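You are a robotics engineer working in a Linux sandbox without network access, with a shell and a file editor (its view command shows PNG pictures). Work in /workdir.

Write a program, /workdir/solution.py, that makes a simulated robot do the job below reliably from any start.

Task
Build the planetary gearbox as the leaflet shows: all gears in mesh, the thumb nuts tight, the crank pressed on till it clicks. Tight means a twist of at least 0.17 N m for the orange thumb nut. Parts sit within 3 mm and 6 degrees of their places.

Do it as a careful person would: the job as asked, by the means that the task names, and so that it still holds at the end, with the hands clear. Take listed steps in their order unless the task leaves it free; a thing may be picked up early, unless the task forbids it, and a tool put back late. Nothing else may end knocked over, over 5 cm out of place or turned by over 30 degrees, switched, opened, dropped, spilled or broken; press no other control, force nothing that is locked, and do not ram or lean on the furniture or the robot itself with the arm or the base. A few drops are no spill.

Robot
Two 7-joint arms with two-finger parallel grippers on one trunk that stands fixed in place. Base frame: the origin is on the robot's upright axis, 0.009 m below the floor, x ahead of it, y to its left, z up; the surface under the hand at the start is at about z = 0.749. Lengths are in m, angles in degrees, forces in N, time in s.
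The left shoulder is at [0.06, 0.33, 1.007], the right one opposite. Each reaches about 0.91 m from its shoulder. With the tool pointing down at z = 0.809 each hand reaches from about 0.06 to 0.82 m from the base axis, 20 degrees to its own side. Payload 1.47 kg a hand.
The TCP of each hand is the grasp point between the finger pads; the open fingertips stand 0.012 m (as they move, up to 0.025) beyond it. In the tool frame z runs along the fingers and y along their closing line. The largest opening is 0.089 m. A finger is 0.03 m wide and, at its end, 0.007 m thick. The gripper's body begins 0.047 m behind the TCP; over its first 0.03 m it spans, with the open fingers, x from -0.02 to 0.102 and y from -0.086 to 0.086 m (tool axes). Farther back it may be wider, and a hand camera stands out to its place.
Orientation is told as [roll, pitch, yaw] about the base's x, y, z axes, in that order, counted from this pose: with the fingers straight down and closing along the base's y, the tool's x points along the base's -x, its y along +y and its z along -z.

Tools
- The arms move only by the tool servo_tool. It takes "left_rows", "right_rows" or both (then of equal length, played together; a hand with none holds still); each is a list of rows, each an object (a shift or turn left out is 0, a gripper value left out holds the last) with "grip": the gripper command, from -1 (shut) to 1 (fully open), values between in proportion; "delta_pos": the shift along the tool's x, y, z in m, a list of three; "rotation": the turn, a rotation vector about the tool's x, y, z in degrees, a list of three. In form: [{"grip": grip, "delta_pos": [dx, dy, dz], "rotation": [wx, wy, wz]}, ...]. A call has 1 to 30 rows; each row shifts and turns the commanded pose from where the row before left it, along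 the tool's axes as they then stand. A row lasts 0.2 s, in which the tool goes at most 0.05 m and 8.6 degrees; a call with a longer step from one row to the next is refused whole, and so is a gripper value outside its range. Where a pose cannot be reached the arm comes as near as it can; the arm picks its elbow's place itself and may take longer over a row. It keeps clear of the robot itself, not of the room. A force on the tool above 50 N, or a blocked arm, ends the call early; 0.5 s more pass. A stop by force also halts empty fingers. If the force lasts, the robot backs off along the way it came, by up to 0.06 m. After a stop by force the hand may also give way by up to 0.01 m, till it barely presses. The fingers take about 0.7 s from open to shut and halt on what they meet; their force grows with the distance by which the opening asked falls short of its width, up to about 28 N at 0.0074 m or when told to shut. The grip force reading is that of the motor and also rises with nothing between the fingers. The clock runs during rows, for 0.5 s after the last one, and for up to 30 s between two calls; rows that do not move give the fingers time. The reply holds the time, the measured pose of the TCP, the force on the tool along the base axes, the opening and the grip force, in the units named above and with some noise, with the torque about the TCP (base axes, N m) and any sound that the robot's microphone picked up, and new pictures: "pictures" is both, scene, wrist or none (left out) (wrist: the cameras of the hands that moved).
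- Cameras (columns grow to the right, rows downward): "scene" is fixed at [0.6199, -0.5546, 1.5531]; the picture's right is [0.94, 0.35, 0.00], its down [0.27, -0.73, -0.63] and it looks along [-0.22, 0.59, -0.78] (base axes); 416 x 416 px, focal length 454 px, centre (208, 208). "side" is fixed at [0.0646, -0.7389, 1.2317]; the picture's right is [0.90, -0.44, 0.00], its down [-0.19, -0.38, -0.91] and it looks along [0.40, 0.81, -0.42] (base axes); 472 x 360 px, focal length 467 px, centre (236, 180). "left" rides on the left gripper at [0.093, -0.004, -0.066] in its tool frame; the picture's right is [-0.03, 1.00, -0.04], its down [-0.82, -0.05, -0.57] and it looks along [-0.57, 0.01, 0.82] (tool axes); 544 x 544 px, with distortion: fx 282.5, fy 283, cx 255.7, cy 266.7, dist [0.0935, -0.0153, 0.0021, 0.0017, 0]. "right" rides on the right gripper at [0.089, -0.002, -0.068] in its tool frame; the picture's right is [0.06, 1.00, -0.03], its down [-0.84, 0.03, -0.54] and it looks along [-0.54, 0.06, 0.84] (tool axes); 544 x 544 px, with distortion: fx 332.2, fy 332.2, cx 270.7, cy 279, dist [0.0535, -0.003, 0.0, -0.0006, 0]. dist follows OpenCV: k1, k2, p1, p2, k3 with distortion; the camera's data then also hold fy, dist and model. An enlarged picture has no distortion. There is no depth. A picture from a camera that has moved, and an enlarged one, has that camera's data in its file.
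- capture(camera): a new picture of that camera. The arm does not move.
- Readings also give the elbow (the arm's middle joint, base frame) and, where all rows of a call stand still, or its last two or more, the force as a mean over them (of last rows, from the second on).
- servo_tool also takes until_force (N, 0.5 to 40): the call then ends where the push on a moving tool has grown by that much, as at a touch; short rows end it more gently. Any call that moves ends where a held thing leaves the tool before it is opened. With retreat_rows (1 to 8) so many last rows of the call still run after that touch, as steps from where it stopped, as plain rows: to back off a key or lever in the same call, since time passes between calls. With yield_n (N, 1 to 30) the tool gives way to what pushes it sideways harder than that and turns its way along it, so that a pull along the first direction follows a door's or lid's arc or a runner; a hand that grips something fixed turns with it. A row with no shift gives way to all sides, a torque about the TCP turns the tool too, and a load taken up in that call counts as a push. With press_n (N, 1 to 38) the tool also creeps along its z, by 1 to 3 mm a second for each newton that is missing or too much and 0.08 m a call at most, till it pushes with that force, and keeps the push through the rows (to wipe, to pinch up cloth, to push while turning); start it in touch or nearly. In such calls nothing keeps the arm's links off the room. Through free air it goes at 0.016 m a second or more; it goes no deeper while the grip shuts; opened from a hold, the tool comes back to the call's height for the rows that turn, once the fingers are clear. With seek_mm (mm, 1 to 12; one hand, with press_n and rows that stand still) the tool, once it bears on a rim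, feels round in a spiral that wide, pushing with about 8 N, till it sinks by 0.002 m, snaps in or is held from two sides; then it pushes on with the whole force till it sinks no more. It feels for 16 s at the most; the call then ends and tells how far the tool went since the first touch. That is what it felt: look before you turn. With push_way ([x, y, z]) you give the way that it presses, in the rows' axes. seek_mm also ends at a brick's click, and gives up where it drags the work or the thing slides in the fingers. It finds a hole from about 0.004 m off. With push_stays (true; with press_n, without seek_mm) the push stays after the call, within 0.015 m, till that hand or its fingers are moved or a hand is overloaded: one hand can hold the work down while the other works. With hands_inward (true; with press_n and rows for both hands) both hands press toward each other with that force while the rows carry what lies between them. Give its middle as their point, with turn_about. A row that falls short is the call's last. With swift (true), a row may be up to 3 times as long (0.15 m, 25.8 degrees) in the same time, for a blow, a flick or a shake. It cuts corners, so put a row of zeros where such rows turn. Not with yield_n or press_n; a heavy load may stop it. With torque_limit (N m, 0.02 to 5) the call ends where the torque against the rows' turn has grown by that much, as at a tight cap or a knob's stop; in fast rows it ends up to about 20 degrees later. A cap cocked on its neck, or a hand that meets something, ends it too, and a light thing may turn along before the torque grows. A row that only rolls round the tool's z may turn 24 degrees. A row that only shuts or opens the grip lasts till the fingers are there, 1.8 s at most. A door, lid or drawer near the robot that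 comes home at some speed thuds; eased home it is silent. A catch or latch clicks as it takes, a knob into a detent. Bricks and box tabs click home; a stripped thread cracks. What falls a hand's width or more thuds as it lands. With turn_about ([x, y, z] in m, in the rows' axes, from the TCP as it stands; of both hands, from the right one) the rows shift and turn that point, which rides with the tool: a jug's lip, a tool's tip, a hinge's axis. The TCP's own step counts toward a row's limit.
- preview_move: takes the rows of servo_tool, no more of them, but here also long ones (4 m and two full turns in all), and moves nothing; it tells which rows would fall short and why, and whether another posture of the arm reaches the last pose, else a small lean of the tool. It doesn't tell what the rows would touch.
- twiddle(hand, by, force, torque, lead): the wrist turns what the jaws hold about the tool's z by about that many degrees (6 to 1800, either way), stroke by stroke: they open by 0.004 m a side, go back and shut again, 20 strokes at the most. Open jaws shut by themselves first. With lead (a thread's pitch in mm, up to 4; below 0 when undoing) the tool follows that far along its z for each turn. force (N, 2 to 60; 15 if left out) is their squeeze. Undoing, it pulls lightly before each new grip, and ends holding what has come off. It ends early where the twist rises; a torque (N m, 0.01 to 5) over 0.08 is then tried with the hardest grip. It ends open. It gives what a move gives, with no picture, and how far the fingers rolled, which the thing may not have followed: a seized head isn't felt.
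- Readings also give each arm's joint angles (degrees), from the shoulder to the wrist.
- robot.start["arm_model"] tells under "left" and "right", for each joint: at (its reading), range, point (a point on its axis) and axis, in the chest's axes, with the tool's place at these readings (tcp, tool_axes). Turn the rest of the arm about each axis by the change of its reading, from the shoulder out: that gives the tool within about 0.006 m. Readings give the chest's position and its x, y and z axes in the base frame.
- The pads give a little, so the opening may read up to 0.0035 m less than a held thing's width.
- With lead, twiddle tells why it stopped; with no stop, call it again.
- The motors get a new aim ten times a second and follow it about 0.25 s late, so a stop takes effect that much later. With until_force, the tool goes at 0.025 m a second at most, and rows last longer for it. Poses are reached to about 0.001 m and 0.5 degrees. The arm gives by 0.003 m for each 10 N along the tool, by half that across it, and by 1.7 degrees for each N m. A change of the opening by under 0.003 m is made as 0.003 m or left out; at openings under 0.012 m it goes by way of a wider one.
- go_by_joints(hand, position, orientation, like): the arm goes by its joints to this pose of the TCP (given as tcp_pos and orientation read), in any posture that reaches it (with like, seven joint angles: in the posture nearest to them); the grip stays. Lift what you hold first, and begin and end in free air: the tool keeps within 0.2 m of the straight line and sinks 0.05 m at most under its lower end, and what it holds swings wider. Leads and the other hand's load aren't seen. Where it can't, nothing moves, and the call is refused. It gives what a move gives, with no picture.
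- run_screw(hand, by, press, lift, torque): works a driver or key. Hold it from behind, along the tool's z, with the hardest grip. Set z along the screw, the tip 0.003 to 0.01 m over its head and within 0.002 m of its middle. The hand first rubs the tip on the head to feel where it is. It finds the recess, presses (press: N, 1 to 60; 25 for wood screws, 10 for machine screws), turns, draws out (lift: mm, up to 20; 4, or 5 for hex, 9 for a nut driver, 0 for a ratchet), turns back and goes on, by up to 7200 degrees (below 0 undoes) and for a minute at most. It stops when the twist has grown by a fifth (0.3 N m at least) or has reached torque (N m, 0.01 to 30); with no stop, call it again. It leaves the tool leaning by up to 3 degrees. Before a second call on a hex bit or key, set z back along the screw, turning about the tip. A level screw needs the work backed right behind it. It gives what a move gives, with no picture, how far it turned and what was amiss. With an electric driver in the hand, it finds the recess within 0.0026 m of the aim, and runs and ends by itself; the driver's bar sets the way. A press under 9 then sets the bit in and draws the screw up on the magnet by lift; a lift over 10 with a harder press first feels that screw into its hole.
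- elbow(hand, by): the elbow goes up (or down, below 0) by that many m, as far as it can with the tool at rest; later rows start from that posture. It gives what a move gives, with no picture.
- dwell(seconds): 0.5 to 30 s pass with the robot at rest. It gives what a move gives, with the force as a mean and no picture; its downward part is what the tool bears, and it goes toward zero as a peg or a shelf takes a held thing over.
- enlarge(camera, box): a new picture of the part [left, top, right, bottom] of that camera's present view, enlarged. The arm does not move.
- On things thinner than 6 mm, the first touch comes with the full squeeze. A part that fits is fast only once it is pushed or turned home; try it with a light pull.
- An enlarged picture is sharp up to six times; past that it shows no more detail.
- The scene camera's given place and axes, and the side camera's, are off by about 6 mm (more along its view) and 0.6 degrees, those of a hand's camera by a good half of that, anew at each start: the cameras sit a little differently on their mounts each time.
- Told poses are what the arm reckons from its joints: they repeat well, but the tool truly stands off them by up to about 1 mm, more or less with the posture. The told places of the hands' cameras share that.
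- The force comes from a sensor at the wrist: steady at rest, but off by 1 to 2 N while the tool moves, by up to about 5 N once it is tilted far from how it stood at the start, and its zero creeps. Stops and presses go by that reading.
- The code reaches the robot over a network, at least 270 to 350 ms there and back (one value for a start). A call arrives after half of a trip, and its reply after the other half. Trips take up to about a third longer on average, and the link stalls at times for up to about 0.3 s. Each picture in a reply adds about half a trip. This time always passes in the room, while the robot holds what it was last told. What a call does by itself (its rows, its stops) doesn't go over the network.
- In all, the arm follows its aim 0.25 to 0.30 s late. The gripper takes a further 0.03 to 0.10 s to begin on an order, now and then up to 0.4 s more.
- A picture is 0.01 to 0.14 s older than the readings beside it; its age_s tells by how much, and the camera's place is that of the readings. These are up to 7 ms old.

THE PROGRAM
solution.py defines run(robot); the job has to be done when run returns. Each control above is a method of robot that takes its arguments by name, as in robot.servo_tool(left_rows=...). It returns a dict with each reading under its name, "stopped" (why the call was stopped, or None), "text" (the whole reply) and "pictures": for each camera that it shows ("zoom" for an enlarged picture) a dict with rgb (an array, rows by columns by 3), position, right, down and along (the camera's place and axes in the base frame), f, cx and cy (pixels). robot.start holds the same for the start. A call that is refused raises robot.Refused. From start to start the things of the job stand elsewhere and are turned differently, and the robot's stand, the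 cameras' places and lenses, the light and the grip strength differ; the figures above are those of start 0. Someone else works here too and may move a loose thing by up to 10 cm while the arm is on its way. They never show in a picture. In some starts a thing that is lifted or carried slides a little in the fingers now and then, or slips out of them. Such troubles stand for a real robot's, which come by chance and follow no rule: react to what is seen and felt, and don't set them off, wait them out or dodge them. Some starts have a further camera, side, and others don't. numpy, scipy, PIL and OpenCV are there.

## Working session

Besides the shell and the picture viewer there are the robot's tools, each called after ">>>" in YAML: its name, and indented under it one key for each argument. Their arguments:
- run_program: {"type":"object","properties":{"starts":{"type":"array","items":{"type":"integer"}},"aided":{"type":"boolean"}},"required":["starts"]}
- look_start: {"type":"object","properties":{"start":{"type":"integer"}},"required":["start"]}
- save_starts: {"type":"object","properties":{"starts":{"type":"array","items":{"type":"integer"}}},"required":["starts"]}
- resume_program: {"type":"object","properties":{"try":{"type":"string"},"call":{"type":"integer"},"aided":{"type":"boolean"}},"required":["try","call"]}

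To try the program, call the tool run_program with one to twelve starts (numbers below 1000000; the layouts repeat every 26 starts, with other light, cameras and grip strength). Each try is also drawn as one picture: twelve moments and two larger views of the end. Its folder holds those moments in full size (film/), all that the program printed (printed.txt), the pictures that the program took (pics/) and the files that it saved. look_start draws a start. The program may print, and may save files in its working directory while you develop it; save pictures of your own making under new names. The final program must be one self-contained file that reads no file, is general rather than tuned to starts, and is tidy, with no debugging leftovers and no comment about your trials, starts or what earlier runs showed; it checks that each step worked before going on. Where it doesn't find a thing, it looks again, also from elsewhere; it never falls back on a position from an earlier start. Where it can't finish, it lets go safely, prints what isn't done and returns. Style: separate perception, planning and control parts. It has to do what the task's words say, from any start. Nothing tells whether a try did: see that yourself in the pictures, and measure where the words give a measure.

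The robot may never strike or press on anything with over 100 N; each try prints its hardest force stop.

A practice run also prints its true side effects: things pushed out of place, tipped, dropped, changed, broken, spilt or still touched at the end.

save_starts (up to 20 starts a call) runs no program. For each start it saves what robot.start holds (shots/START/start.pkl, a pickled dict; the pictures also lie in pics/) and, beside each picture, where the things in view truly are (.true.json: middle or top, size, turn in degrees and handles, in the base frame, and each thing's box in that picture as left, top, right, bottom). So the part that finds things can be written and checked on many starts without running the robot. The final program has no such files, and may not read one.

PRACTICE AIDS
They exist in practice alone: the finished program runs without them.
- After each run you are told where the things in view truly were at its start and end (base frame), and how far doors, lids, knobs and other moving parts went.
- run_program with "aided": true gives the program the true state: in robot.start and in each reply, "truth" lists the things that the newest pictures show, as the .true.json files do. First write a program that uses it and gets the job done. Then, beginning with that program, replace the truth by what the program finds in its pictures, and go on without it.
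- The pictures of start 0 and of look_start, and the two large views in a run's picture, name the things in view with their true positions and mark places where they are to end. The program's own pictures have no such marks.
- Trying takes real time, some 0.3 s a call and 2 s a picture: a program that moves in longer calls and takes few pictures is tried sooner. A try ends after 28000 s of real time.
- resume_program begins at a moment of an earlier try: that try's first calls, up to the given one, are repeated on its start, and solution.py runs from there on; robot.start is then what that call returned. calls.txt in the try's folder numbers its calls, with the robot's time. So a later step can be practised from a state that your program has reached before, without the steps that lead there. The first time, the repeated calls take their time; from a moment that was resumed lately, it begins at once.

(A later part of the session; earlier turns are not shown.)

```bash
cd /workdir && cat src/50_reach.py src/60_plan.py src/65_leaflet.py
```

```text
# ----------------------------------------------------------------------------------------------------------------
# Planning: what an arm reaches
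# ----------------------------------------------------------------------------------------------------------------

ROW_SHIFT, ROW_TURN = 0.04, 7.5


def hand_pose(point, yaw, lean=0.0):
    """The tool at a point with its camera looking toward yaw; a lean swings the fingers toward the camera's side."""
    return level(point, yaw) @ turn(y=lean) @ FINGERS_DOWN


class Reach:
    """An arm seen as a shoulder, an elbow above the line to the wrist, and a wrist that can't turn all round."""

    UPPER_ARM, FOREARM, WRIST_OFFSET, HAND, GIRTH = 0.2977, 0.3512, 0.076, 0.247, 0.055

    def __init__(self, shoulder):
        self.shoulder = shoulder

    def bearing(self, point):
        return heading(point - self.shoulder)

    def distance(self, point):
        return length((point - self.shoulder)[:2])

    def coordinates(self, pose):
        """Place, lean (a rotation vector) and twist, which is 0 with the camera away from the shoulder."""
        lean = swing(-UP, pose[:3, 2])
        return np.r_[place_of(pose), lean, wrap(yaw_of(turn(*-lean) @ pose) - self.bearing(place_of(pose)))]

    def pose_at(self, coordinates):
        point, lean, twist = coordinates[:3], coordinates[3:6], coordinates[6]
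        return shift(point) @ turn(*lean) @ hand_pose(0, twist + self.bearing(point) + 180)

    def joints(self, pose):
        """The places of the elbow, of the wrist's joint and of the top of the hand."""
        along = pose[:3, 2]
        top = place_of(pose) - self.HAND * along
        wrist = top - self.WRIST_OFFSET * unit(np.cross(along, toward(self.bearing(top) + 90)))
        span = np.clip(length(wrist - self.shoulder), 0.1, self.UPPER_ARM + self.FOREARM)
        out = (span ** 2 + self.UPPER_ARM ** 2 - self.FOREARM ** 2) / (2 * span)
        line = unit(wrist - self.shoulder)
        rise = np.sqrt(max(self.UPPER_ARM ** 2 - out ** 2, 0)) * unit(UP - line * line[2])
        return self.shoulder + out * line + rise, wrist, top

    def strain(self, pose):
        """0 for an easy pose, 1 or more near a limit and infinite beyond it."""
        _, wrist, top = self.joints(pose)
        along, bearing = pose[:3, 2], self.bearing(top)
        sideways, inward = (np.degrees(np.arcsin(along @ toward(bearing + angle))) for angle in (90, 180))
        shares = np.array([(length(wrist - self.shoulder) - 0.59) / 0.045,
                           (0.3 - self.distance(top)) / 0.08,
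                           (abs(self.coordinates(pose)[6]) + abs(sideways) - 125) / 33,
                           (abs(sideways) - 5) / 35, (inward - 10) / 25])
        return np.inf if shares.max() > 1 else (np.maximum(shares, 0) ** 2).sum()

    def ease(self, point):
        """The strain of working straight down on a point."""
        return self.strain(hand_pose(point + 0.03 * UP, self.bearing(point) + 180))

    def line(self, start, end, step=ROW_SHIFT):
        """The poses of the rows that lead from one pose to another."""
        first, last = self.coordinates(start), self.coordinates(end)
        count = max(1, int(np.ceil(length(last[:3] - first[:3]) / step - 1e-6)))
        while True:
            poses = [self.pose_at(stage) for stage in np.linspace(first, last, count + 1)]
            widest = max(length(turn_of(inverse(before) @ after)) for before, after in itertools.pairwise(poses))
            if widest <= ROW_TURN:
                return poses[1:]
            count = int(np.ceil(count * widest / ROW_TURN))


# ----------------------------------------------------------------------------------------------------------------
# Planning: grasps, places to set things down, viewpoints and routes
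# ----------------------------------------------------------------------------------------------------------------

Grasp = namedtuple('Grasp', 'tool width cost')  # tool is the hand's pose in the frame of the part
Transfer = namedtuple('Transfer', 'cost reach grasp opening goal')

STRAIGHT, LEANING, FOR_RIGHTING = (0,), (0, 15, 25, 35, 45, -15), (-10, -17, -25)
WIDEST_LEAN = 57


def grasps_over(floor, posed, hold, leans, thorough):
    """The ways to shut the jaws on a hold with their closing line level and their tips just at a floor.
    posed is the part's pose above the plane from which the floor is counted."""
    contacts = apply(posed, [np.r_[hold.at, z] * MM for z in np.linspace(hold.low, hold.high, 8)])
    tip, lines = fingertip(hold.width * MM), np.array(hold.lines) @ posed[:3, :3].T
    off_centre = thorough or tilt_of(posed) > 1
    for yaw, lean in itertools.product(heading(lines[np.abs(lines[:, 2]) < 0.135]) - 90, leans):
        axes, found = hand_pose(0, yaw, lean), []
        for slide in range(-16, 17, 4 if thorough else 2) if lean or off_centre else (0,):
            point = contacts.mean(axis=0) + slide * MM * toward(yaw)
            point[2] = floor + 15 * MM * abs(axes[2, 0])
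            tool = placed(axes, point - tip * axes[:3, 2])
            local = apply(inverse(tool), contacts)
            bite = np.minimum(15 * MM - np.abs(local[:, 0]), tip - local[:, 2]).max()
            if bite > 2.5 * MM:
                cost = hold.drawback + 4 * MM / bite + abs(lean) / 50
                found.append(Grasp(inverse(posed) @ tool, hold.width * MM, cost))
        yield from sorted(found, key=lambda grasp: grasp.cost)[:None if off_centre else 1]


def grasps(part, leans, to_fit=False, thorough=False):
    """The ways to take a part: square to it unless it is much tilted, and square to the bench unless it is level.
    The pads go as low as they may; a thorough list also has the grasps that are shallow or off their middle."""
    tilt, on_floor = tilt_of(part.pose), shift(-np.r_[part.middle[:2], part.bottom]) @ part.pose
    for hold, short in itertools.product(HOLDS[part.shape], (0, 2.5, 6, 10, 15, 20) if thorough else (0,)):
        if tilt < 50 and not (to_fit and hold.drawback):
            yield from grasps_over((hold.low + short) * MM, np.eye(4), hold, leans, thorough)
        if tilt > 8 and not to_fit:
            yield from grasps_over((1.6 + short) * MM, on_floor, hold, leans, thorough)


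def poised(shape, attitude, grasp):
    """The pose over the origin in which to let go of a part that is turned and held so, as low as the fingers
    allow; and how far the part then falls."""
    foot = apply(attitude, shape.corners)[:, 2].min()
    fingers = apply(attitude @ grasp.tool, box_corners(hand_boxes(grasp.width)))[:, 2].min() - 1 * MM
    return shift(-np.r_[apply(attitude, shape.middle)[:2], min(foot, fingers)]) @ attitude, max(foot - fingers, 0.0)


def facing(tool, mount, point, distance, slant):
    """The tool moved so that its camera has a point at this distance, and at this angle toward the fingers."""
    return shift(point - apply(tool, place_of(mount) + distance * turn(y=-slant)[:3, 2])) @ tool


def lean_of(tool):
    return np.degrees(np.arctan2(tool[2, 0], -tool[2, 2]))


class Planner:
    def __init__(self, bench, reaches):
        self.bench, self.reaches = bench, reaches
        self.failures = []

    def wariness(self, reach, tool):
        """The cost of a pose for being like one in which something went wrong."""
        return sum(max(0.0, 1 - length(turn_of(inverse(pose) @ tool)) / 50)
                   for failed, pose in self.failures
                   if failed is reach and length((place_of(pose) - place_of(tool))[:2]) < 0.03)

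    def obstacles(self, but=None):
        """Points on everything that stands on the bench, and the room to be left round each if that can be done."""
        parts = np.vstack([np.empty((0, 3))] + [part.cloud for part in self.bench.parts if part is not but])
        return np.vstack([parts, self.bench.clutter]), np.r_[np.zeros(len(parts)), [12 * MM] * len(self.bench.clutter)]

    def clearance(self, reach, tool, boxes, obstacles):
        """How far the hand's boxes and the forearm keep from the obstacles and the bench; fingers may skim it."""
        points, room = obstacles
        slack = np.where(boxes[:, 1, 2] > -0.005, 0, 3 * MM)
        middles, halves = boxes.mean(axis=1), np.ptp(boxes, axis=1) / 2
        undersides = apply(tool, middles)[:, 2] - halves @ np.abs(tool[2, :3]) - slack
        gaps = [0.03 * (undersides.min() > self.bench.table), undersides[slack > 0].min() - self.bench.table]
        close = (np.abs(points[:, :2] - tool[:2, 3]).max(axis=1) < 0.22) & (points[:, 2] > undersides.min() - 0.04)
        local, heights, local_room = apply(inverse(tool), points[close]), points[close, 2], room[close]
        for middle, half, underside, margin in zip(middles, halves, undersides, slack):
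            tall = heights > underside - 0.04
            spare = length(np.maximum(np.abs(local[tall] - middle) - half, 0)) - local_room[tall]
            gaps.append(np.maximum(spare, (spare + 0.7 * local_room[tall]) / 3).min(initial=1) - margin)
        joints = (*reach.joints(tool), apply(tool, [0, 0, -0.2]))
        lowest = min(joint[2] for joint in joints) - reach.GIRTH
        tall = points[points[:, 2] > lowest - 0.03]
        gaps += [distance_to_segment(tall, *link).min(initial=1) - reach.GIRTH for link in itertools.pairwise(joints)]
        return min(*gaps, lowest - self.bench.table)

    def crowding(self, reach, tool, gap, obstacles):
        clearance = self.clearance(reach, tool, hand_boxes(gap), obstacles)
        return (3 * MM / clearance) ** 2 if clearance > 1 * MM else np.inf

    def picks(self, part, options):
        """The workable ways to pick a part up, as transfers without a goal, the cheapest first."""
        obstacles, found = self.obstacles(but=part), []
        own = part.cloud, np.zeros(len(part.shape.cloud))
        for grasp, reach in itertools.product(options, self.reaches):
            tool = part.pose @ grasp.tool
            cost = grasp.cost + reach.strain(tool)
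            if cost < np.inf and self.clearance(reach, tool, hand_boxes(grasp.width + 6 * MM), own) > 1 * MM:
                for spare, penalty in ((14 * MM, 0.0), (7 * MM, 0.4)):
                    crowding = self.crowding(reach, tool, grasp.width + spare, obstacles)
                    total = cost + crowding + penalty + self.wariness(reach, tool)
                    found.append(Transfer(total, reach, grasp, grasp.width + spare, None))
                    if crowding < 0.4:
                        break
        return sorted((pick for pick in found if pick.cost < np.inf), key=lambda pick: pick.cost)

    def cheapest(self, part, transfers):
        """The best of the transfers, counting what it takes to put the part at the goal; None if none will do."""
        obstacles, known, best = self.obstacles(but=part), {}, None
        for transfer in sorted(transfers, key=lambda transfer: transfer.cost):
            if best and transfer.cost >= best.cost:
                break
            reach, tool, gap = transfer.reach, transfer.goal @ transfer.grasp.tool, transfer.grasp.width + LETTING_GO
            key = reach, gap, (tool.round(4) + 0.0).tobytes()
            if key not in known:
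                known[key] = reach.strain(tool)
                if known[key] < np.inf:
                    known[key] += self.crowding(reach, tool, gap, obstacles) + self.wariness(reach, tool)
            if transfer.cost + known[key] < (best.cost if best else np.inf):
                best = transfer._replace(cost=transfer.cost + known[key])
        return best

    def fitting(self, part, goals):
        """The transfer that takes a part straight to one of the goals."""
        picks = self.picks(part, grasps(part, STRAIGHT, to_fit=True)) if part.upright else []
        return self.cheapest(part, [
            pick._replace(goal=goal, cost=pick.cost + abs(wrap(yaw_of(goal) - yaw_of(part.pose))) / 1000)
            for pick, goal in itertools.product(picks, goals)])

    def free_spots(self, part, destination):
        """Free places from which an arm can take a part on to its destination, each with a cost."""
        low, high, table = BENCH_LOW, BENCH_HIGH, self.bench.table
        grid = np.mgrid[low[0]:high[0]:0.01, low[1]:high[1]:0.01].reshape(2, -1).T
        room = cKDTree(self.obstacles(but=part)[0][:, :2]).query(grid)[0] - part.shape.radius
        usable = (self.bench.margin(grid) > min(part.shape.radius, 0.04)) & (room > 8 * MM)
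        spots = np.c_[grid, np.full(len(grid), table), 0.015 / room][usable]
        for spot in thinned(spots[np.argsort(spots[:, 3])], [0.06, 0.06, 1, np.inf]):
            onward = min(reach.ease(spot[:3]) + reach.ease(destination) for reach in self.reaches)
            if onward < np.inf:
                yield spot[:3], spot[3] + 2 * onward + length(spot[:3] - part.middle)

    def relay(self, part, destination):
        """The transfer that sets a part down where it is handier: upright if it is nearly so, else as it lies."""
        attitude = turn(z=yaw_of(part.pose)) if tilt_of(part.pose) < 50 else part.pose
        picks = self.picks(part, grasps(part, LEANING)) or self.picks(part, grasps(part, LEANING, thorough=True))
        spots, transfers = list(self.free_spots(part, destination)), []
        for pick in [pick for reach in self.reaches for pick in [pick for pick in picks if pick.reach is reach][:4]]:
            rest, fall = poised(part.shape, attitude, pick.grasp)
            for (spot, cost), yaw in itertools.product(spots, range(-150, 181, 30)):
                goal = level(spot, yaw) @ rest
                cost += abs(yaw) / 500 + fall / (3 * MM) + 1 - goal[:3, 2] @ toward(pick.reach.bearing(spot))
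                transfers.append(pick._replace(goal=goal, cost=pick.cost + cost))
        return self.cheapest(part, transfers)

    def righting(self, part, destination):
        """The transfer that turns a lying part so nearly upright that it settles on its foot, or one that is upside
        down on to its side."""
        spots, transfers = list(self.free_spots(part, destination)), []
        crosswise = [grasp for grasp in grasps(part, FOR_RIGHTING) if abs(grasp.tool[2, 1]) < 0.5]
        picks = {(pick.reach, pick.grasp.tool.tobytes()): pick for pick in reversed(self.picks(part, crosswise))}
        for pick in picks.values():
            axis = pick.grasp.tool[2, :3]
            short = np.degrees(np.arctan2(axis[0], -axis[2])) % 360 - WIDEST_LEAN
            tool = hand_pose(0, 180, WIDEST_LEAN + min(short, 0))
            rest, fall = poised(part.shape, tool @ inverse(pick.grasp.tool), pick.grasp)
            if short < 102 and fall < 8 * MM:
                transfers += [pick._replace(goal=level(spot, pick.reach.bearing(spot) + aside) @ rest,
                                            cost=pick.cost + cost + max(short, 0) / 20 + fall / (3 * MM))
                              for (spot, cost), aside in itertools.product(spots, (0, -12, 12))]
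        return self.cheapest(part, transfers)

    def handier(self, part, destination):
        lies_free = not part.upright and not self.bench.is_astray(part)
        return (lies_free and self.righting(part, destination)) or self.relay(part, destination)

    def awkwardness(self, base_pose):
        """The strain of working over the studs of a base that stands so."""
        studs = apply(base_pose, [np.r_[polar(STUD_CIRCLE, angle), STUD_TOP + 30] * MM for angle in THIRDS])
        return sum(min(reach.ease(stud) for reach in self.reaches) for stud in studs)

    def nearer_base(self):
        """Where the base should stand for the arms to reach all its studs, if that isn't where it is; and the parts
        that are in its way."""
        base, options = self.bench.base, []
        if self.awkwardness(base.pose) < 0.5:
            return None, []
        clouds = {part: part.cloud[:, :2] for part in self.bench.near(base.middle, 0.2, base)}
        for distance, angle in itertools.product((0.01, 0.02, 0.03, 0.04, 0.06, 0.08), range(100, 261, 20)):
            point = place_of(base.pose) + distance * toward(angle)
            if length((self.bench.clutter - point)[:, :2]).min(initial=1) > BASE.footprint + 0.02:
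                blocking = [part for part, cloud in clouds.items()
                            if length(cloud - point[:2]).min() < BASE.footprint + 0.012]
                for yaw in (0, -20, 20):
                    goal = level(point, yaw_of(base.pose) + yaw)
                    effort = (distance / 0.07) ** 2 + abs(yaw) / 200 + len(blocking) / 4 + 2 * (distance > 0.045)
                    options.append((self.awkwardness(goal) + effort, goal, blocking))
        return min([(self.awkwardness(base.pose), None, []), *options], key=lambda option: option[0])[1:]

    def swing_room(self, reach, tool, gap, part):
        """How far the hand can roll round a part, back and onward from a pose, in steps of the part's period."""
        obstacles, twist = self.obstacles(but=part), reach.coordinates(tool)[6]

        def is_free(angle):
            pose = tool @ turn(z=angle)
            return abs(twist - angle) < 150 and self.clearance(reach, pose, hand_boxes(gap), obstacles) > 2 * MM

        return [max(itertools.takewhile(is_free, np.arange(1, 11) * way * part.shape.period), key=abs, default=0)
                for way in (-1, 1)]

    def viewpoints(self, reach, mount, point, radius, like, boxes, but=None):
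        """Poses from which the hand's camera looks steeply down on a ball, those nearest to a given pose first."""
        obstacles, found = self.obstacles(but), []
        for extra, lean, yaw in itertools.product((0, 0.05, 0.12), (0, 20, 40), range(-160, 181, 20)):
            distance = max(0.17, 2.4 * radius) + extra
            slant = np.degrees(np.arcsin(radius / distance)) + 4
            tool = hand_pose(0, heading(like[:3, 1]) - 90 + yaw, lean)
            tool = facing(tool, mount, point, distance, slant)
            cost = reach.strain(tool) / 2 + abs(yaw) / 120 + abs(lean - lean_of(like)) / 30 + extra * 8
            if cost < np.inf:
                found.append((cost + self.wariness(reach, tool), tool))
        return (tool for _, tool in sorted(found, key=lambda pair: pair[0])
                if self.clearance(reach, tool, boxes, obstacles) > 15 * MM)

    def round_trip(self, reach, mount, point, boxes):
        """Poses that show the camera a point from all sides and in all parts of its picture."""
        obstacles = self.obstacles()
        for twist, lean, slant, distance in ((-130, 0, 28, 0.21), (-65, 0, 14, 0.19), (0, 25, 35, 0.21),
                                             (0, 0, 25, 0.3), (0, -20, 22, 0.2), (65, 0, 42, 0.24),
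                                             (130, 0, 14, 0.19), (130, 0, 40, 0.23)):
            tool = facing(hand_pose(0, reach.bearing(point) + 180 + twist, lean), mount, point, distance, slant)
            if reach.strain(tool) < np.inf and self.clearance(reach, tool, boxes, obstacles) > 12 * MM:
                yield tool

    def route(self, reach, start, goal, boxes, but=None):
        """The corners of the lowest way up, across and down that keeps clear of everything."""
        obstacles = self.obstacles(but)
        for height in self.bench.table + np.array([0.07, 0.1, 0.13, 0.16, 0.2, 0.25, 0.31, 0.38]):
            first, last = (raised(pose, max(0.0, height - pose[2, 3])) for pose in (start, goal))
            if all(self.clearance(reach, pose, boxes, obstacles) > 12 * MM
                   for pose in (first, *reach.line(first, last, 0.02))):
                break
        return [pose for pose, then in ((first, start), (last, goal)) if pose[2, 3] > then[2, 3] + 1 * MM] + [goal]


# ----------------------------------------------------------------------------------------------------------------
# Planning: the leaflet
# ----------------------------------------------------------------------------------------------------------------

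class Seat:
    """Where a part goes: over a point of its host. The heights are those of the part's foot above the bench: at
    entry it meets its pin, at catch it has to be pressed or screwed on, below release the fingers would be in the
    way, and at height it is home. pin is the shape to aim by, if not the host; yaw tells how to turn the part."""

    def __init__(self, bench, shape, host, at, entry, height, catch=None, release=None, pin=None, yaw=None):
        self.bench, self.shape, self.host, self.at, self.pin = bench, shape, host, np.r_[at, 0] * MM, pin
        self.entry, self.height = entry * MM, height * MM
        self.catch, self.release = (catch or height) * MM, (release or height) * MM
        self.yaw = yaw or (lambda seat: yaw_of(host.pose))
        self.transfer, self.is_fast, self.checks = None, False, 0

    def at_height(self, height):
        return np.r_[apply(self.host.pose, self.at)[:2], self.bench.table + height]

    @property
    def point(self):
        return self.at_height(self.height)

    @property
    def guide(self):
        return Part(self.pin, shift(self.at_height(self.entry - self.pin.height))) if self.pin else self.host

    @property
    def hover(self):
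        """The height at which a held part is clear of the studs and doesn't hide its pin."""
        return max(STUD_TOP * MM + 0.02, self.entry + 0.03)

    def goals(self):
        return [level(self.at_height(self.release), self.yaw(self) + angle)
                for angle in range(0, 360, self.shape.period % 360 or 15)]

    def yaw_near(self, yaw):
        """The turn of the part that fits and is nearest to a given one."""
        if self.shape in (BEARING, SPACER, NUT, CRANK):
            return yaw
        return yaw + wrap(self.yaw(self) - yaw, self.shape.period)

    def way_in(self, yaw, start):
        """The poses through which the part goes down from a height. A planet's teeth have next to no room at the
        ring's wall, so it dips into the ring a little nearer to the middle."""
        inward = 1.2 * MM * toward(heading(self.bench.base.middle - self.point))
        points, dip = [self.at_height(start)], 33 * MM
        if self.shape is PLANET and start > dip + 2 * MM:
            points = [points[0] + inward, self.at_height(dip) + inward, self.at_height(dip - 0.5 * MM)]
        return [level(point, yaw) for point in (*points, self.at_height(self.release))]

    def nudges(self):
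        """The small changes of aim to try, one after the other, till the part goes in."""
        twist = np.degrees(1 * MM / self.shape.footprint) if self.shape.period in (30, 120) else 0
        return [np.eye(4)] + [level(radius * MM * toward(angle), side * twist)
                              for radius, angles in ((1.0, (0, 180, 90, 270)), (1.8, (45, 225, 135, 315)))
                              for angle, side in zip(angles, (1, -1, -0.5, 0.5))]

    def holds(self, part):
        """Whether a part is home. What is asked of it eases toward the job's limits as it is worked on again."""
        miss, yaw, eased = place_of(part.pose) - self.point, yaw_of(part.pose), min(self.checks, 3)
        return (length(miss[:2]) < 4 * MM and -3 * MM < miss[2] < (1 + 0.4 * eased) * MM
                and tilt_of(part.pose) < 3 + eased
                and (self.shape not in (RING, BRIDGE) or abs(self.yaw_near(yaw) - yaw) < 4))

    def has_caught(self, part):
        """Whether a part sits on the pin and has yet to be pressed or screwed home."""
        miss = place_of(part.pose) - self.point
        return (self.catch > self.height and length(miss[:2]) < 5 * MM and tilt_of(part.pose) < 15
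                and -3 * MM < miss[2] < self.catch - self.height + 2 * MM)

    def occupant(self):
        return next((part for part in self.bench.loose(self.shape) if self.holds(part) or self.has_caught(part)), None)


def planet_yaw(seat):
    """The turn that puts a planet's tooth into a gap of the ring, which has three times as many."""
    ring = seat.bench.fitted(RING)[0].pose
    direction = heading(seat.point - place_of(ring))
    return direction + 3 * (yaw_of(ring) - direction)


def sun_yaw(seat):
    """The turn that gives the sun a gap for each planet's nearest tooth."""
    yaws = [15 + 2 * heading(planet.middle - seat.point) - yaw_of(planet.pose) for planet in seat.bench.fitted(PLANET)]
    return heading(sum(toward(12 * yaw) for yaw in yaws)) / 12


def leaflet(bench):
    """The seats in the leaflet's order."""
    base, shaft_top = bench.base, 80.2
    pins, studs = ([polar(radius, angle) for angle in THIRDS] for radius in (PLANET_CIRCLE, STUD_CIRCLE))
    yield Seat(bench, BEARING, base, AXIS, PIN_TOP, 14.3, catch=38, pin=PIN)
    yield Seat(bench, CARRIER, base, AXIS, PIN_TOP, 15.3, pin=PIN)
    carrier = bench.fitted(CARRIER)[0]
    yield from (Seat(bench, BEARING, carrier, pin, 34.2, 24.6, catch=31) for pin in pins)
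    yield Seat(bench, RING, base, AXIS, STUD_TOP, 14.2)
    for bearing in [bearing for bearing in bench.fitted(BEARING) if bearing.host is carrier]:
        yield Seat(bench, PLANET, bearing, AXIS, 38.2, 26.1, yaw=planet_yaw)
    yield Seat(bench, SUN, base, AXIS, PIN_TOP, 24, pin=PIN, yaw=sun_yaw)
    sun = bench.fitted(SUN)[0]
    yield from (Seat(bench, SPACER, base, stud, STUD_TOP, 38.2, pin=STUD) for stud in studs)
    yield Seat(bench, BRIDGE, base, AXIS, shaft_top, 56.1)
    yield Seat(bench, BEARING, sun, AXIS, shaft_top, 60.1, catch=78, release=65, pin=PIN)
    yield from (Seat(bench, NUT, base, stud, STUD_TOP, 65.3, catch=71, pin=STUD) for stud in studs)
    yield Seat(bench, CRANK, sun, AXIS, shaft_top, 70.1, catch=71.1, pin=PIN)


def next_seat(bench):
    """The first seat that is not filled, or None if the gearbox is built."""
    return next(itertools.islice(leaflet(bench), len(bench.built), None), None)
```

```bash
cd /workdir && cat src/70_control.py src/75_scout.py
```

```text
# ----------------------------------------------------------------------------------------------------------------
# Control: one arm with its gripper and camera
# ----------------------------------------------------------------------------------------------------------------

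TOUCH, CREEP = 2.2, 1.2 * MM  # the force that counts as a touch, and the row's length while feeling for it


class Setback(Exception):
    """A step didn't go as planned; it may be tried anew."""


# held is the part's pose in the tool frame, refuge a pose on the bench in which it can be set down.
Load = namedtuple('Load', 'part held width refuge')


def camera_pose(picture):
    pose = shift(picture['position'])
    axes = np.transpose([picture[axis] for axis in ('right', 'down', 'along')])
    pose[:3, :3] = Rotation.from_matrix(axes).as_matrix()
    return pose


def grip_row(gap):
    return {'grip': float(min(2 * gap / FULL_GAP - 1, 1))}


def rows_along(start, poses):
    """The rows through some poses, and the pose in which they truly end, for the robot rounds each row."""
    rows = []
    for pose in poses:
        step = inverse(start) @ pose
        move, rotation = place_of(step).round(4), turn_of(step).round(2)
        rows.append({'delta_pos': move.tolist(), 'rotation': rotation.tolist()})
        start = start @ shift(move) @ turn(*rotation)
    return rows, start


class Arm:
    """aim is the commanded pose, from which each row starts, and pose the measured one."""

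    def __init__(self, robot, side):
        self.robot, self.side = robot, side
        start = robot.start
        self.reach = Reach(start['chest position'] + np.array(start['arm_model'][side]['point'][0]))
        self.outward = np.sign(self.reach.shoulder[1])
        self.pose = self.force = self.twist = self.gap = self.clicked = self.angles = None
        self.read(start)
        self.aim = self.pose
        self.lens = start['pictures'][side]
        self.mount = inverse(self.pose) @ camera_pose(self.lens)
        self.mount_error = np.eye(4)
        self.table = None
        self.load = None

    @property
    def height(self):
        return self.pose[2, 3]

    @property
    def holding(self):
        return self.load is not None and self.gap > self.load.width - 4 * MM

    @property
    def is_wound_up(self):
        """Whether the upper arm or the wrist has rolled far round. The arm then reaches less and is less true."""
        return abs(self.angles[2]) > 55 or abs(self.angles[4]) > 100

    def check_load(self):
        if self.load and not self.holding:
            raise Setback(f'the {self.load.part.shape.name} has left the fingers')

    def read(self, reply):
        orientation = Rotation.from_euler('xyz', reply[f'{self.side}_orientation'], degrees=True)
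        self.pose = shift(reply[f'{self.side}_tcp_pos']) @ turn(*orientation.as_rotvec(degrees=True)) @ FINGERS_DOWN
        self.force, self.twist = np.array(reply[f'{self.side}_wrist_force']), reply[f'{self.side}_wrist_torque'][2]
        self.gap, self.angles = reply[f'{self.side}_finger_gap'], reply[f'{self.side}_joint angles']
        self.clicked = any(sound in reply['text'] for sound in ('snap', 'click'))
        return reply

    def send(self, rows, **options):
        return self.read(self.robot.servo_tool(**{f'{self.side}_rows': rows}, **options))

    def follow(self, poses, gap=None, **options):
        """Sets the fingers if asked, and goes through the poses, one to a row. Tells whether it got to the last."""
        for first in range(0, len(poses), 29):
            rows, end = rows_along(self.aim, poses[first:first + 29])
            reply = self.send(rows if gap is None else [grip_row(gap), *rows], **options)
            lag = inverse(end) @ self.pose
            is_short = length(place_of(lag)) > 3 * MM or length(turn_of(lag)) > 1
            if reply['stopped'] or (is_short and 'out of reach' in reply['text']):
                self.aim = self.pose
                self.check_load()
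                return False
            share = np.clip(length(place_of(lag)) / (8 * MM), 0.1, 1) * (length(self.force) < TOUCH)
            self.aim = end @ shift(share * place_of(lag)) @ turn(*share * turn_of(lag))
            self.check_load()
        return True

    def move(self, *goals, step=ROW_SHIFT, **options):
        legs = itertools.pairwise([self.aim, *goals])
        return self.follow([pose for leg in legs for pose in self.reach.line(*leg, step)], **options)

    def roll(self, start, angle, **options):
        """Goes to a pose close by and rolls round the tool's axis from there."""
        angles = np.linspace(0, angle, int(np.ceil(abs(angle) / 23)) + 1)
        return self.follow([start @ turn(z=stage) for stage in angles], **options)

    def lower(self, goal, force=TOUCH, step=CREEP):
        """Goes down to a pose, or till something pushes back. Tells whether it got there."""
        arrived = self.move(goal, step=step, until_force=force)
        if not arrived:
            self.aim = raised(goal, self.height - goal[2, 3])
        return arrived

    def sink(self, goal, beyond=2.5 * MM):
        """Eases down to a pose and a little beyond, giving way to a push from the side, till it gets no further.
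        Tells how far above the pose it ends."""
        below = raised(goal, -beyond)
        for _ in range(15):
            before = self.height
            if self.lower(below) or not goal[2, 3] + 1 * MM < self.height < before - 0.3 * MM:
                break
            below = shift(0.15 * MM * self.force * [1, 1, 0]) @ below
        return self.height - goal[2, 3]

    def press(self, force):
        """Pushes straight down till something clicks or the force is reached. Under load the arm would swing away
        from its shoulder and tilt, so each step aims against that."""
        start, inward, sunk = self.aim, -toward(self.reach.bearing(place_of(self.pose))), 0.0
        for _ in range(25):
            before, step = self.height, min(4 * MM, (force + 3 - self.force[2]) * 0.4 * MM)
            aside = 0.4 * max(step - sunk - 1 * MM, 0) * inward
            aside += 0.15 * MM * self.force + 0.5 * (place_of(start) - place_of(self.pose))
            righted = turn(*0.7 * turn_of(start @ inverse(self.pose))) @ self.aim
            went = self.follow([placed(righted, place_of(self.aim) + np.r_[aside[:2], -step])])
            sunk = before - self.height
            if not went or self.clicked or self.force[2] > force:
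                return

    def unwind_to(self, pose):
        """Goes by the joints to a pose straight ahead of the shoulder, and so into the posture with the elbow up."""
        orientation = Rotation.from_matrix((pose @ FINGERS_DOWN)[:3, :3]).as_euler('xyz', degrees=True)
        try:
            self.read(self.robot.go_by_joints(hand=self.side, position=place_of(pose).tolist(),
                                              orientation=orientation.tolist(), like=[0, 20, 0, 85, 0, 35, 0]))
        except self.robot.Refused:
            self.read(self.robot.elbow(hand=self.side, by=0.2))
        self.aim = self.pose

    def back_off(self, goal, **options):
        """Leaves a contact for a pose close by. The robot halts a move as the contact ends, so it is asked again."""
        return any(self.move(goal, step=8 * MM, **options) for _ in range(3))

    def open_to(self, gap):
        if abs(gap - self.gap) > 2 * MM or self.load:
            self.send([grip_row(gap)])
        self.load = None

    def shut(self):
        self.send([grip_row(0)])

    def boxes(self):
        """The hand and what it holds as boxes in the tool frame."""
        boxes = hand_boxes(round(self.gap, 3))
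        if self.load:
            corners = apply(self.load.held, self.load.part.shape.corners)
            boxes = np.concatenate([boxes, [[corners.min(axis=0), corners.max(axis=0)]]])
        return boxes

    def look(self, point=None, radius=None):
        """A view of all that the camera sees, or of a ball about a point."""
        size = np.array(self.lens['rgb'].shape[1::-1])
        centre, half = size / 2, size.min() / 2
        if point is not None:
            local = apply(inverse(self.pose @ self.mount @ self.mount_error), point)
            slope = local[:2] / max(local[2], 0.02)
            bulge = np.polyval([self.lens['dist'][1], self.lens['dist'][0], 1], min(slope @ slope, 1))
            half = np.clip(self.lens['f'] * bulge * radius / max(local[2], 0.02), half / 6, half)
            centre = np.clip([self.lens['cx'], self.lens['cy']] + self.lens['f'] * bulge * slope, half, size - half)
        box = np.clip(np.r_[centre - half, centre + half], 0, np.r_[size, size])
        picture = self.robot.enlarge(camera=self.side, box=box.tolist())['pictures']['zoom']
        told = camera_pose(picture)
        self.pose = told @ inverse(self.mount)
        return View(picture['rgb'], told @ self.mount_error, picture['f'], (picture['cx'], picture['cy']),
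                    Part(hand_shape(round(self.gap / MM)), self.pose))


# ----------------------------------------------------------------------------------------------------------------
# Control: the two arms, of which one works while the other waits at its side
# ----------------------------------------------------------------------------------------------------------------

ALOFT = 1.12


class Crew:
    def __init__(self, robot):
        self.bench = Bench()
        self.arms = [Arm(robot, side) for side in ('left', 'right')]
        self.planner = Planner(self.bench, [arm.reach for arm in self.arms])
        self.arm = None

    def park(self, arm):
        self.go_aloft(arm, hand_pose([0.3, 0.5 * arm.outward, ALOFT], 150 * arm.outward))

    def go_aloft(self, arm, pose):
        """Takes an arm to a pose above everything, drawing it in as it rises."""
        for _ in range(3):
            point, stage = place_of(arm.aim), arm.reach.coordinates(arm.aim)
            drawn_in = point - max(0.0, arm.reach.distance(point) - 0.57) * toward(arm.reach.bearing(point))
            stage[:6] = *drawn_in[:2], ALOFT, *arm.reach.coordinates(pose)[3:6]
            way_up = [raised(arm.aim, max(0.0, ALOFT - 0.24 - point[2])), arm.reach.pose_at(stage)]
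            if arm.move(*(way_up if point[2] < ALOFT - 0.02 else ()), pose):
                return
        raise Setback('an arm stopped on its way up')

    def call(self, reach):
        """Makes the arm with this reach the working one."""
        arm = next(arm for arm in self.arms if arm.reach is reach)
        if self.arm not in (None, arm):
            self.park(self.arm)
        if arm.table is not None:
            self.bench.set_table(arm.table)
        self.arm = arm
        return arm

    def fail(self, pose, reason):
        self.planner.failures.append((self.arm.reach, pose))
        raise Setback(reason)

    def unwind(self):
        ahead = hand_pose([0.66, self.arm.reach.shoulder[1], ALOFT], 180, 40)
        self.go_aloft(self.arm, ahead)
        self.arm.unwind_to(shift([0.09, 0, 0.03]) @ ahead)

    def go(self, pose):
        """Takes the hand to a pose by a clear route. An arm that winds up on the way is unwound and sent again,
        unless it has got there with a load."""
        arm = self.arm
        for last_try in (False, True):
            went = arm.move(*self.planner.route(arm.reach, arm.aim, pose, arm.boxes(), arm.load and arm.load.part))
            if last_try or not arm.is_wound_up or (went and arm.load):
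                break
            self.unwind()
        if not went:
            self.fail(pose, 'the arm stopped on its way')

    def go_to_look(self, point, radius, like):
        """Takes the camera to where it sees a ball well, the hand turned much like a given pose, and looks."""
        arm = self.arm
        poses = self.planner.viewpoints(arm.reach, arm.mount, point, radius, like, arm.boxes(),
                                        arm.load and arm.load.part)
        pose = next(poses, None)
        if pose is None:
            self.fail(like, 'there is no place to look from')
        self.go(pose)
        return arm.look(point, radius)


# ----------------------------------------------------------------------------------------------------------------
# The job: finding things
# ----------------------------------------------------------------------------------------------------------------

SURE, LIKELY = 0.55, 0.45  # the scores from which a fit is believed: of a new part, and of one that is expected

# How far a held part may be from where it is thought to be: three shifts and three turns in the tool's axes.
AS_GRASPED = np.array([0.6 * MM, 0.6 * MM, 0.5 * MM, 0.5, 0.5, 4])
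AS_CARRIED = np.array([0.2 * MM, 0.4 * MM, 1.5 * MM, 0.3, 2, 2])
AS_SLID = np.array([1.5 * MM, 1 * MM, 5 * MM, 1, 10, 6])

# Sets of turns and leans of the hand for looking round a spot; each search takes the next set.
SIDES = (((-110, 0), (0, 20), (0, 0), (110, 0)), ((-120, 0), (0, 0), (120, 0)),
         ((-140, 0), (-50, 0), (50, 0), (140, 20)))


class Scout(Crew):
    def __init__(self, robot):
        super().__init__(robot)
        self.sides = itertools.cycle(SIDES)

    def stations(self):
        return [(arm, hand_pose([x, y * arm.outward, ALOFT], 180, lean)) for arm in self.arms
                for x, y, lean in ((0.4, 0.13, 20), (0.62, 0.13, 35), (0.62, 0.4, 35), (0.4, 0.4, 20))]

    def scan(self, view, tumbled, wanted=None):
        """Looks closely at each patch that may be a missing part. Gives the parts found with their views."""
        bench, found = self.bench, []
        plan = PlanView(view, bench.table)

        def is_in_the_open(patch):
            return bench.margin(patch.middle) > -0.3 and not (tumbled and bench.is_screened(view.eye, patch.middle))

        for tint in (PLAIN, TEAL, YELLOW, RED, WHITE):
            if not any(shape.tint == tint for shape in bench.missing()):
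                continue
            for patch in sorted(plan.patches(tint, bench.parts), key=lambda patch: -patch.radius):
                shapes = [shape for shape in bench.missing() if could_be(patch, shape)]
                if shapes and (wanted or is_in_the_open)(patch):
                    close = self.arm.look(patch.middle, 1.25 * patch.radius + 0.025)
                    shape, fit = identify(close, patch, shapes, bench.table, tumbled, bench.near(patch.middle, 0.1))
                    if fit.score > SURE and bench.add(Part(shape, fit.pose)):
                        found.append((self.arm, bench.parts[-1], close))
        return found

    def survey_from(self, pose, eyes):
        """Scans the part of the bench that is nearer to this station than to the others. Gives a view, the points
        that two views side by side have shown, and the parts found."""
        arm, bench, views = self.arm, self.bench, []
        for side in (-0.025, 0.025):
            self.go_aloft(arm, shift(side * (pose @ arm.mount)[:3, 0]) @ pose)
            views.append(arm.look())
        points, eye = stereo_points(*views), place_of(pose @ arm.mount)
        if bench.table is None:
            bench.table = commonest_height(points) - 5 * MM

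        def is_near_and_low(patch):
            heights = points[length((points - patch.middle)[:, :2]) < patch.radius + 0.01, 2] - bench.table
            return (length(eye - patch.middle) < length(eyes - patch.middle).min() + 0.03
                    and len(heights) > 5 and np.median(heights) < 0.04)

        return views[0], points, self.scan(views[1], False, is_near_and_low)

    def survey(self):
        """Finds the kit and the clutter, and how the cameras sit on the hands."""
        bench, stations, clouds, found = self.bench, self.stations(), [], []
        eyes = np.array([place_of(pose @ arm.mount) for arm, pose in stations])
        for arm in self.arms:
            self.park(arm)
        for arm, pose in stations:
            self.call(arm.reach)
            view, points, parts = self.survey_from(pose, eyes)
            clouds.append((arm, view, points))
            found += parts
        if not bench.all(BEARING):
            raise Setback('the bearings are nowhere to be seen')
        bench.take_stock(np.vstack([points for _, _, points in clouds]))
        for arm in sorted(self.arms, key=lambda arm: arm is not self.arm):
            self.calibrate(self.call(arm.reach))
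        self.call(self.arm.reach)
        for arm, part, view in found:
            view.camera = view.camera @ arm.mount_error
            guess = raised(part.pose, bench.table - part.bottom)
            fit = locate(view, part.shape, [guess], 15 * MM, resting(0.1 * MM, 0 if part.upright else 5))
            part.pose = fit.pose if fit.score > SURE else guess
        self.search_all_over(tumbled=False)
        if not bench.all(BASE):
            raise Setback('the base is nowhere to be seen')
        bench.take_stock(np.vstack([apply(view.camera @ arm.mount_error @ inverse(view.camera), points)
                                    for arm, view, points in clouds]))

    def calibrate(self, arm):
        """Finds how the camera sits on the hand, and the bench's height, by looking at a bearing from all sides."""
        work = (self.bench.all(BASE) + self.bench.parts)[0].middle
        marks = sorted(self.bench.all(BEARING),
                       key=lambda part: abs(arm.reach.distance(part.middle) - 0.52) + length(part.middle - work) / 3)
        for mark, tolerance in zip(itertools.cycle(marks), (1.3, 1.5, 1.8, 2.2, 3, 3)):
            views, points = [], []
            for tool in self.planner.round_trip(arm.reach, arm.mount, mark.middle, arm.boxes()):
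                self.go(tool)
                view = arm.look(mark.middle, 0.03)
                fit = locate(view, BEARING, [mark.pose], 16 * MM, resting(0.02))
                if fit.score > SURE:
                    views.append(view)
                    points.append(place_of(fit.pose))
            if len(views) >= 6:
                arm.mount_error, place, scatter = calibrate(views, points)
                if scatter < tolerance:
                    arm.table = place[2]
                    return
        raise Setback('a camera could not be calibrated')

    def search_all_over(self, tumbled):
        """Looks for the missing parts from one station after the other."""
        for arm, pose in sorted(self.stations(), key=lambda station: station[0] is not self.arm):
            if self.bench.missing():
                self.go_aloft(self.call(arm.reach), pose)
                self.scan(arm.look(), tumbled)

    def look_round(self, spot, radius, sides):
        """Views of a ball from one side after the other, by the nearer arm, as long as a part is missing."""
        reach = min(self.planner.reaches, key=lambda reach: reach.distance(spot) - 0.1 * (reach is self.arm.reach))
        for yaw, lean in sides:
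            if self.bench.missing():
                self.call(reach)
                yield self.go_to_look(spot, radius, hand_pose(0, reach.bearing(spot) + 180 + yaw, lean))

    def search_gearbox(self):
        """Looks for the missing parts on and in the gearbox."""
        bench = self.bench
        views = list(self.look_round(bench.base.middle, 0.115, next(self.sides)))
        self.find_gears()
        for shape in bench.missing():
            known = bench.near(bench.base.middle, 0.2)
            for point in likely_places(views, shape, known, bench.base):
                fit = fit_freely(views, shape, all_attitudes(shape, point), known)
                if fit.score > SURE and bench.add(Part(shape, right_way_up(shape, fit.pose))):
                    break

    def search(self):
        """Looks for the missing parts: round where they were last seen or else round the gearbox, then all over."""
        bench = self.bench
        spots, bench.last_seen = bench.last_seen or [place_of(bench.base.pose)], []
        if bench.missing() and length(spots - place_of(bench.base.pose)).min() < BASE.footprint + 0.03:
            self.search_gearbox()
        for spot in spots:
            for _ in self.look_round(spot, 0.15, next(self.sides)[::-1]):
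                self.scan(self.arm.look(), tumbled=True)
        self.search_all_over(tumbled=True)

    def neighbours(self, part, *left_out):
        """What may hide a part: the things round it and what the hand holds."""
        load = self.arm.load
        held = [Part(load.part.shape, self.arm.pose @ load.held)] if load else []
        return held + [other for other in self.bench.near(part.middle, 0.1, part)
                       if other not in (load and load.part, *left_out)]

    def refit(self, view, part, radius, turns=False):
        """Moves a part to where a view shows it, if that is near where it was. Tells whether it is."""
        guesses = all_turns(part.shape, part.pose) if turns else [part.pose]
        fit = locate(view, part.shape, guesses, radius, resting(0.1 * MM, 0 if part.upright else 3),
                     self.neighbours(part))
        if fit.score > LIKELY:
            moved = self.bench.base if part is self.bench.landmark else part
            self.bench.put(moved, nearest_alike(part.shape, fit.pose, part.pose) @ inverse(part.pose) @ moved.pose)
        return fit.score > LIKELY

    def find_part(self, part, like):
        """Measures a loose part from close by."""
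        view = self.go_to_look(part.middle, part.shape.radius + 12 * MM, like)
        if part is self.bench.base:
            self.find_gearbox()
        elif not (self.refit(view, part, 8 * MM, tilt_of(part.pose) < 5) or self.refit(view, part, 15 * MM, True)):
            self.bench.lose(part, part.middle)
            raise Setback(f'the {part.shape.name} is not where it was')

    def find_gearbox(self):
        """Measures how the gearbox stands, from where the hand is or else from further off. Gives the view."""
        bench = self.bench
        view = self.arm.look(bench.base.middle, 0.105)
        for yaw in (0, 90, -90, 90):
            if view.frames(bench.landmark.cloud).mean() < 0.6 or yaw:
                view = self.go_to_look(bench.base.middle, 0.105, self.arm.aim)
            if self.refit(view, bench.landmark, 15 * MM, True):
                return view
            self.refit(self.go_to_look(bench.base.middle, 0.16, turn(z=yaw) @ self.arm.aim), bench.landmark, 0.11, True)
        raise Setback('the gearbox is not where it was')

    def find_gears(self):
        """Measures how the gearbox stands and how its open gears are turned."""
        bench, view = self.bench, self.find_gearbox()
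        if not bench.fitted(SUN):
            for part in bench.fitted(CARRIER) + bench.fitted(PLANET):
                self.refit(view, part, 2.5 * MM, True)

    def find_pin(self, seat):
        """Measures the pin of a seat from close by, where it can be seen."""
        guide = seat.guide
        view = self.arm.look(seat.at_height(seat.entry - 5 * MM), 0.022)
        fit = locate(view, guide.shape, [guide.pose], 2.5 * MM, np.array([1 * MM, 1 * MM, 0, 0, 0, 0]),
                     self.neighbours(guide, seat.host))
        if fit.score > SURE:
            self.bench.put(seat.host, shift(place_of(fit.pose) - place_of(guide.pose)) @ seat.host.pose)

    def find_load(self, spread=AS_CARRIED):
        """Measures how the part sits in the fingers."""
        arm = self.arm
        shape, axes, expected = arm.load.part.shape, arm.pose[:3, :3], arm.pose @ arm.load.held
        view = arm.look(apply(expected, shape.middle), shape.radius + 10 * MM)
        others = self.bench.near(place_of(expected), 0.2, arm.load.part)
        fit = refine([view], shape, expected, spread, axes=axes, others=others, radius=2 * MM)
        if fit.score < 0.7:
            pivot = shift(apply(arm.pose, (fingertip(arm.gap) - 4 * MM) * UP))
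            guesses = [raised(pivot @ turn(*angle * axes[:, 1]) @ inverse(pivot) @ expected, -drop * MM)
                       for angle, drop in itertools.product((-14, -7, 0, 7, 14), (0, 3, 6))]
            slid = max((refine([view], shape, rough.pose, AS_SLID, expected, axes, others)
                        for rough in search(view, shape, guesses, 6 * MM, others)[:3]), key=lambda fit: fit.score)
            fit = slid if slid.score > fit.score + 0.1 else fit
        if fit.score < LIKELY:
            raise Setback(f'the {shape.name} sits badly in the fingers')
        arm.load = arm.load._replace(held=inverse(arm.pose) @ fit.pose)

    def inspect(self, part):
        """Measures the place, height and tilt of a part that was just let go, from two sides at least."""
        arm, radius = self.arm, part.shape.radius + 10 * MM
        views = [arm.look(part.middle, radius)]
        for yaw in (0, 60, -120):
            views.append(self.go_to_look(part.middle, radius, turn(z=yaw) @ arm.aim))
            others, fits = self.neighbours(part), []
            for rise in (0, -2 * MM, 2 * MM):
                guesses = all_turns(part.shape, level(place_of(part.pose) + rise * UP, yaw_of(part.pose)))
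                guess = search(views[-1], part.shape, guesses, (10 if yaw else 4) * MM, others)[0].pose
                fits.append(refine(views[-2:], part.shape, guess, resting(0.01, 3), others=others, radius=2 * MM))
            fit = max(fits, key=lambda fit: fit.score)
            if fit.score > LIKELY:
                part.pose = nearest_alike(part.shape, fit.pose, part.pose)
                return
        self.bench.lose(part, part.middle)
        raise Setback(f'the {part.shape.name} is not where it was put')
```

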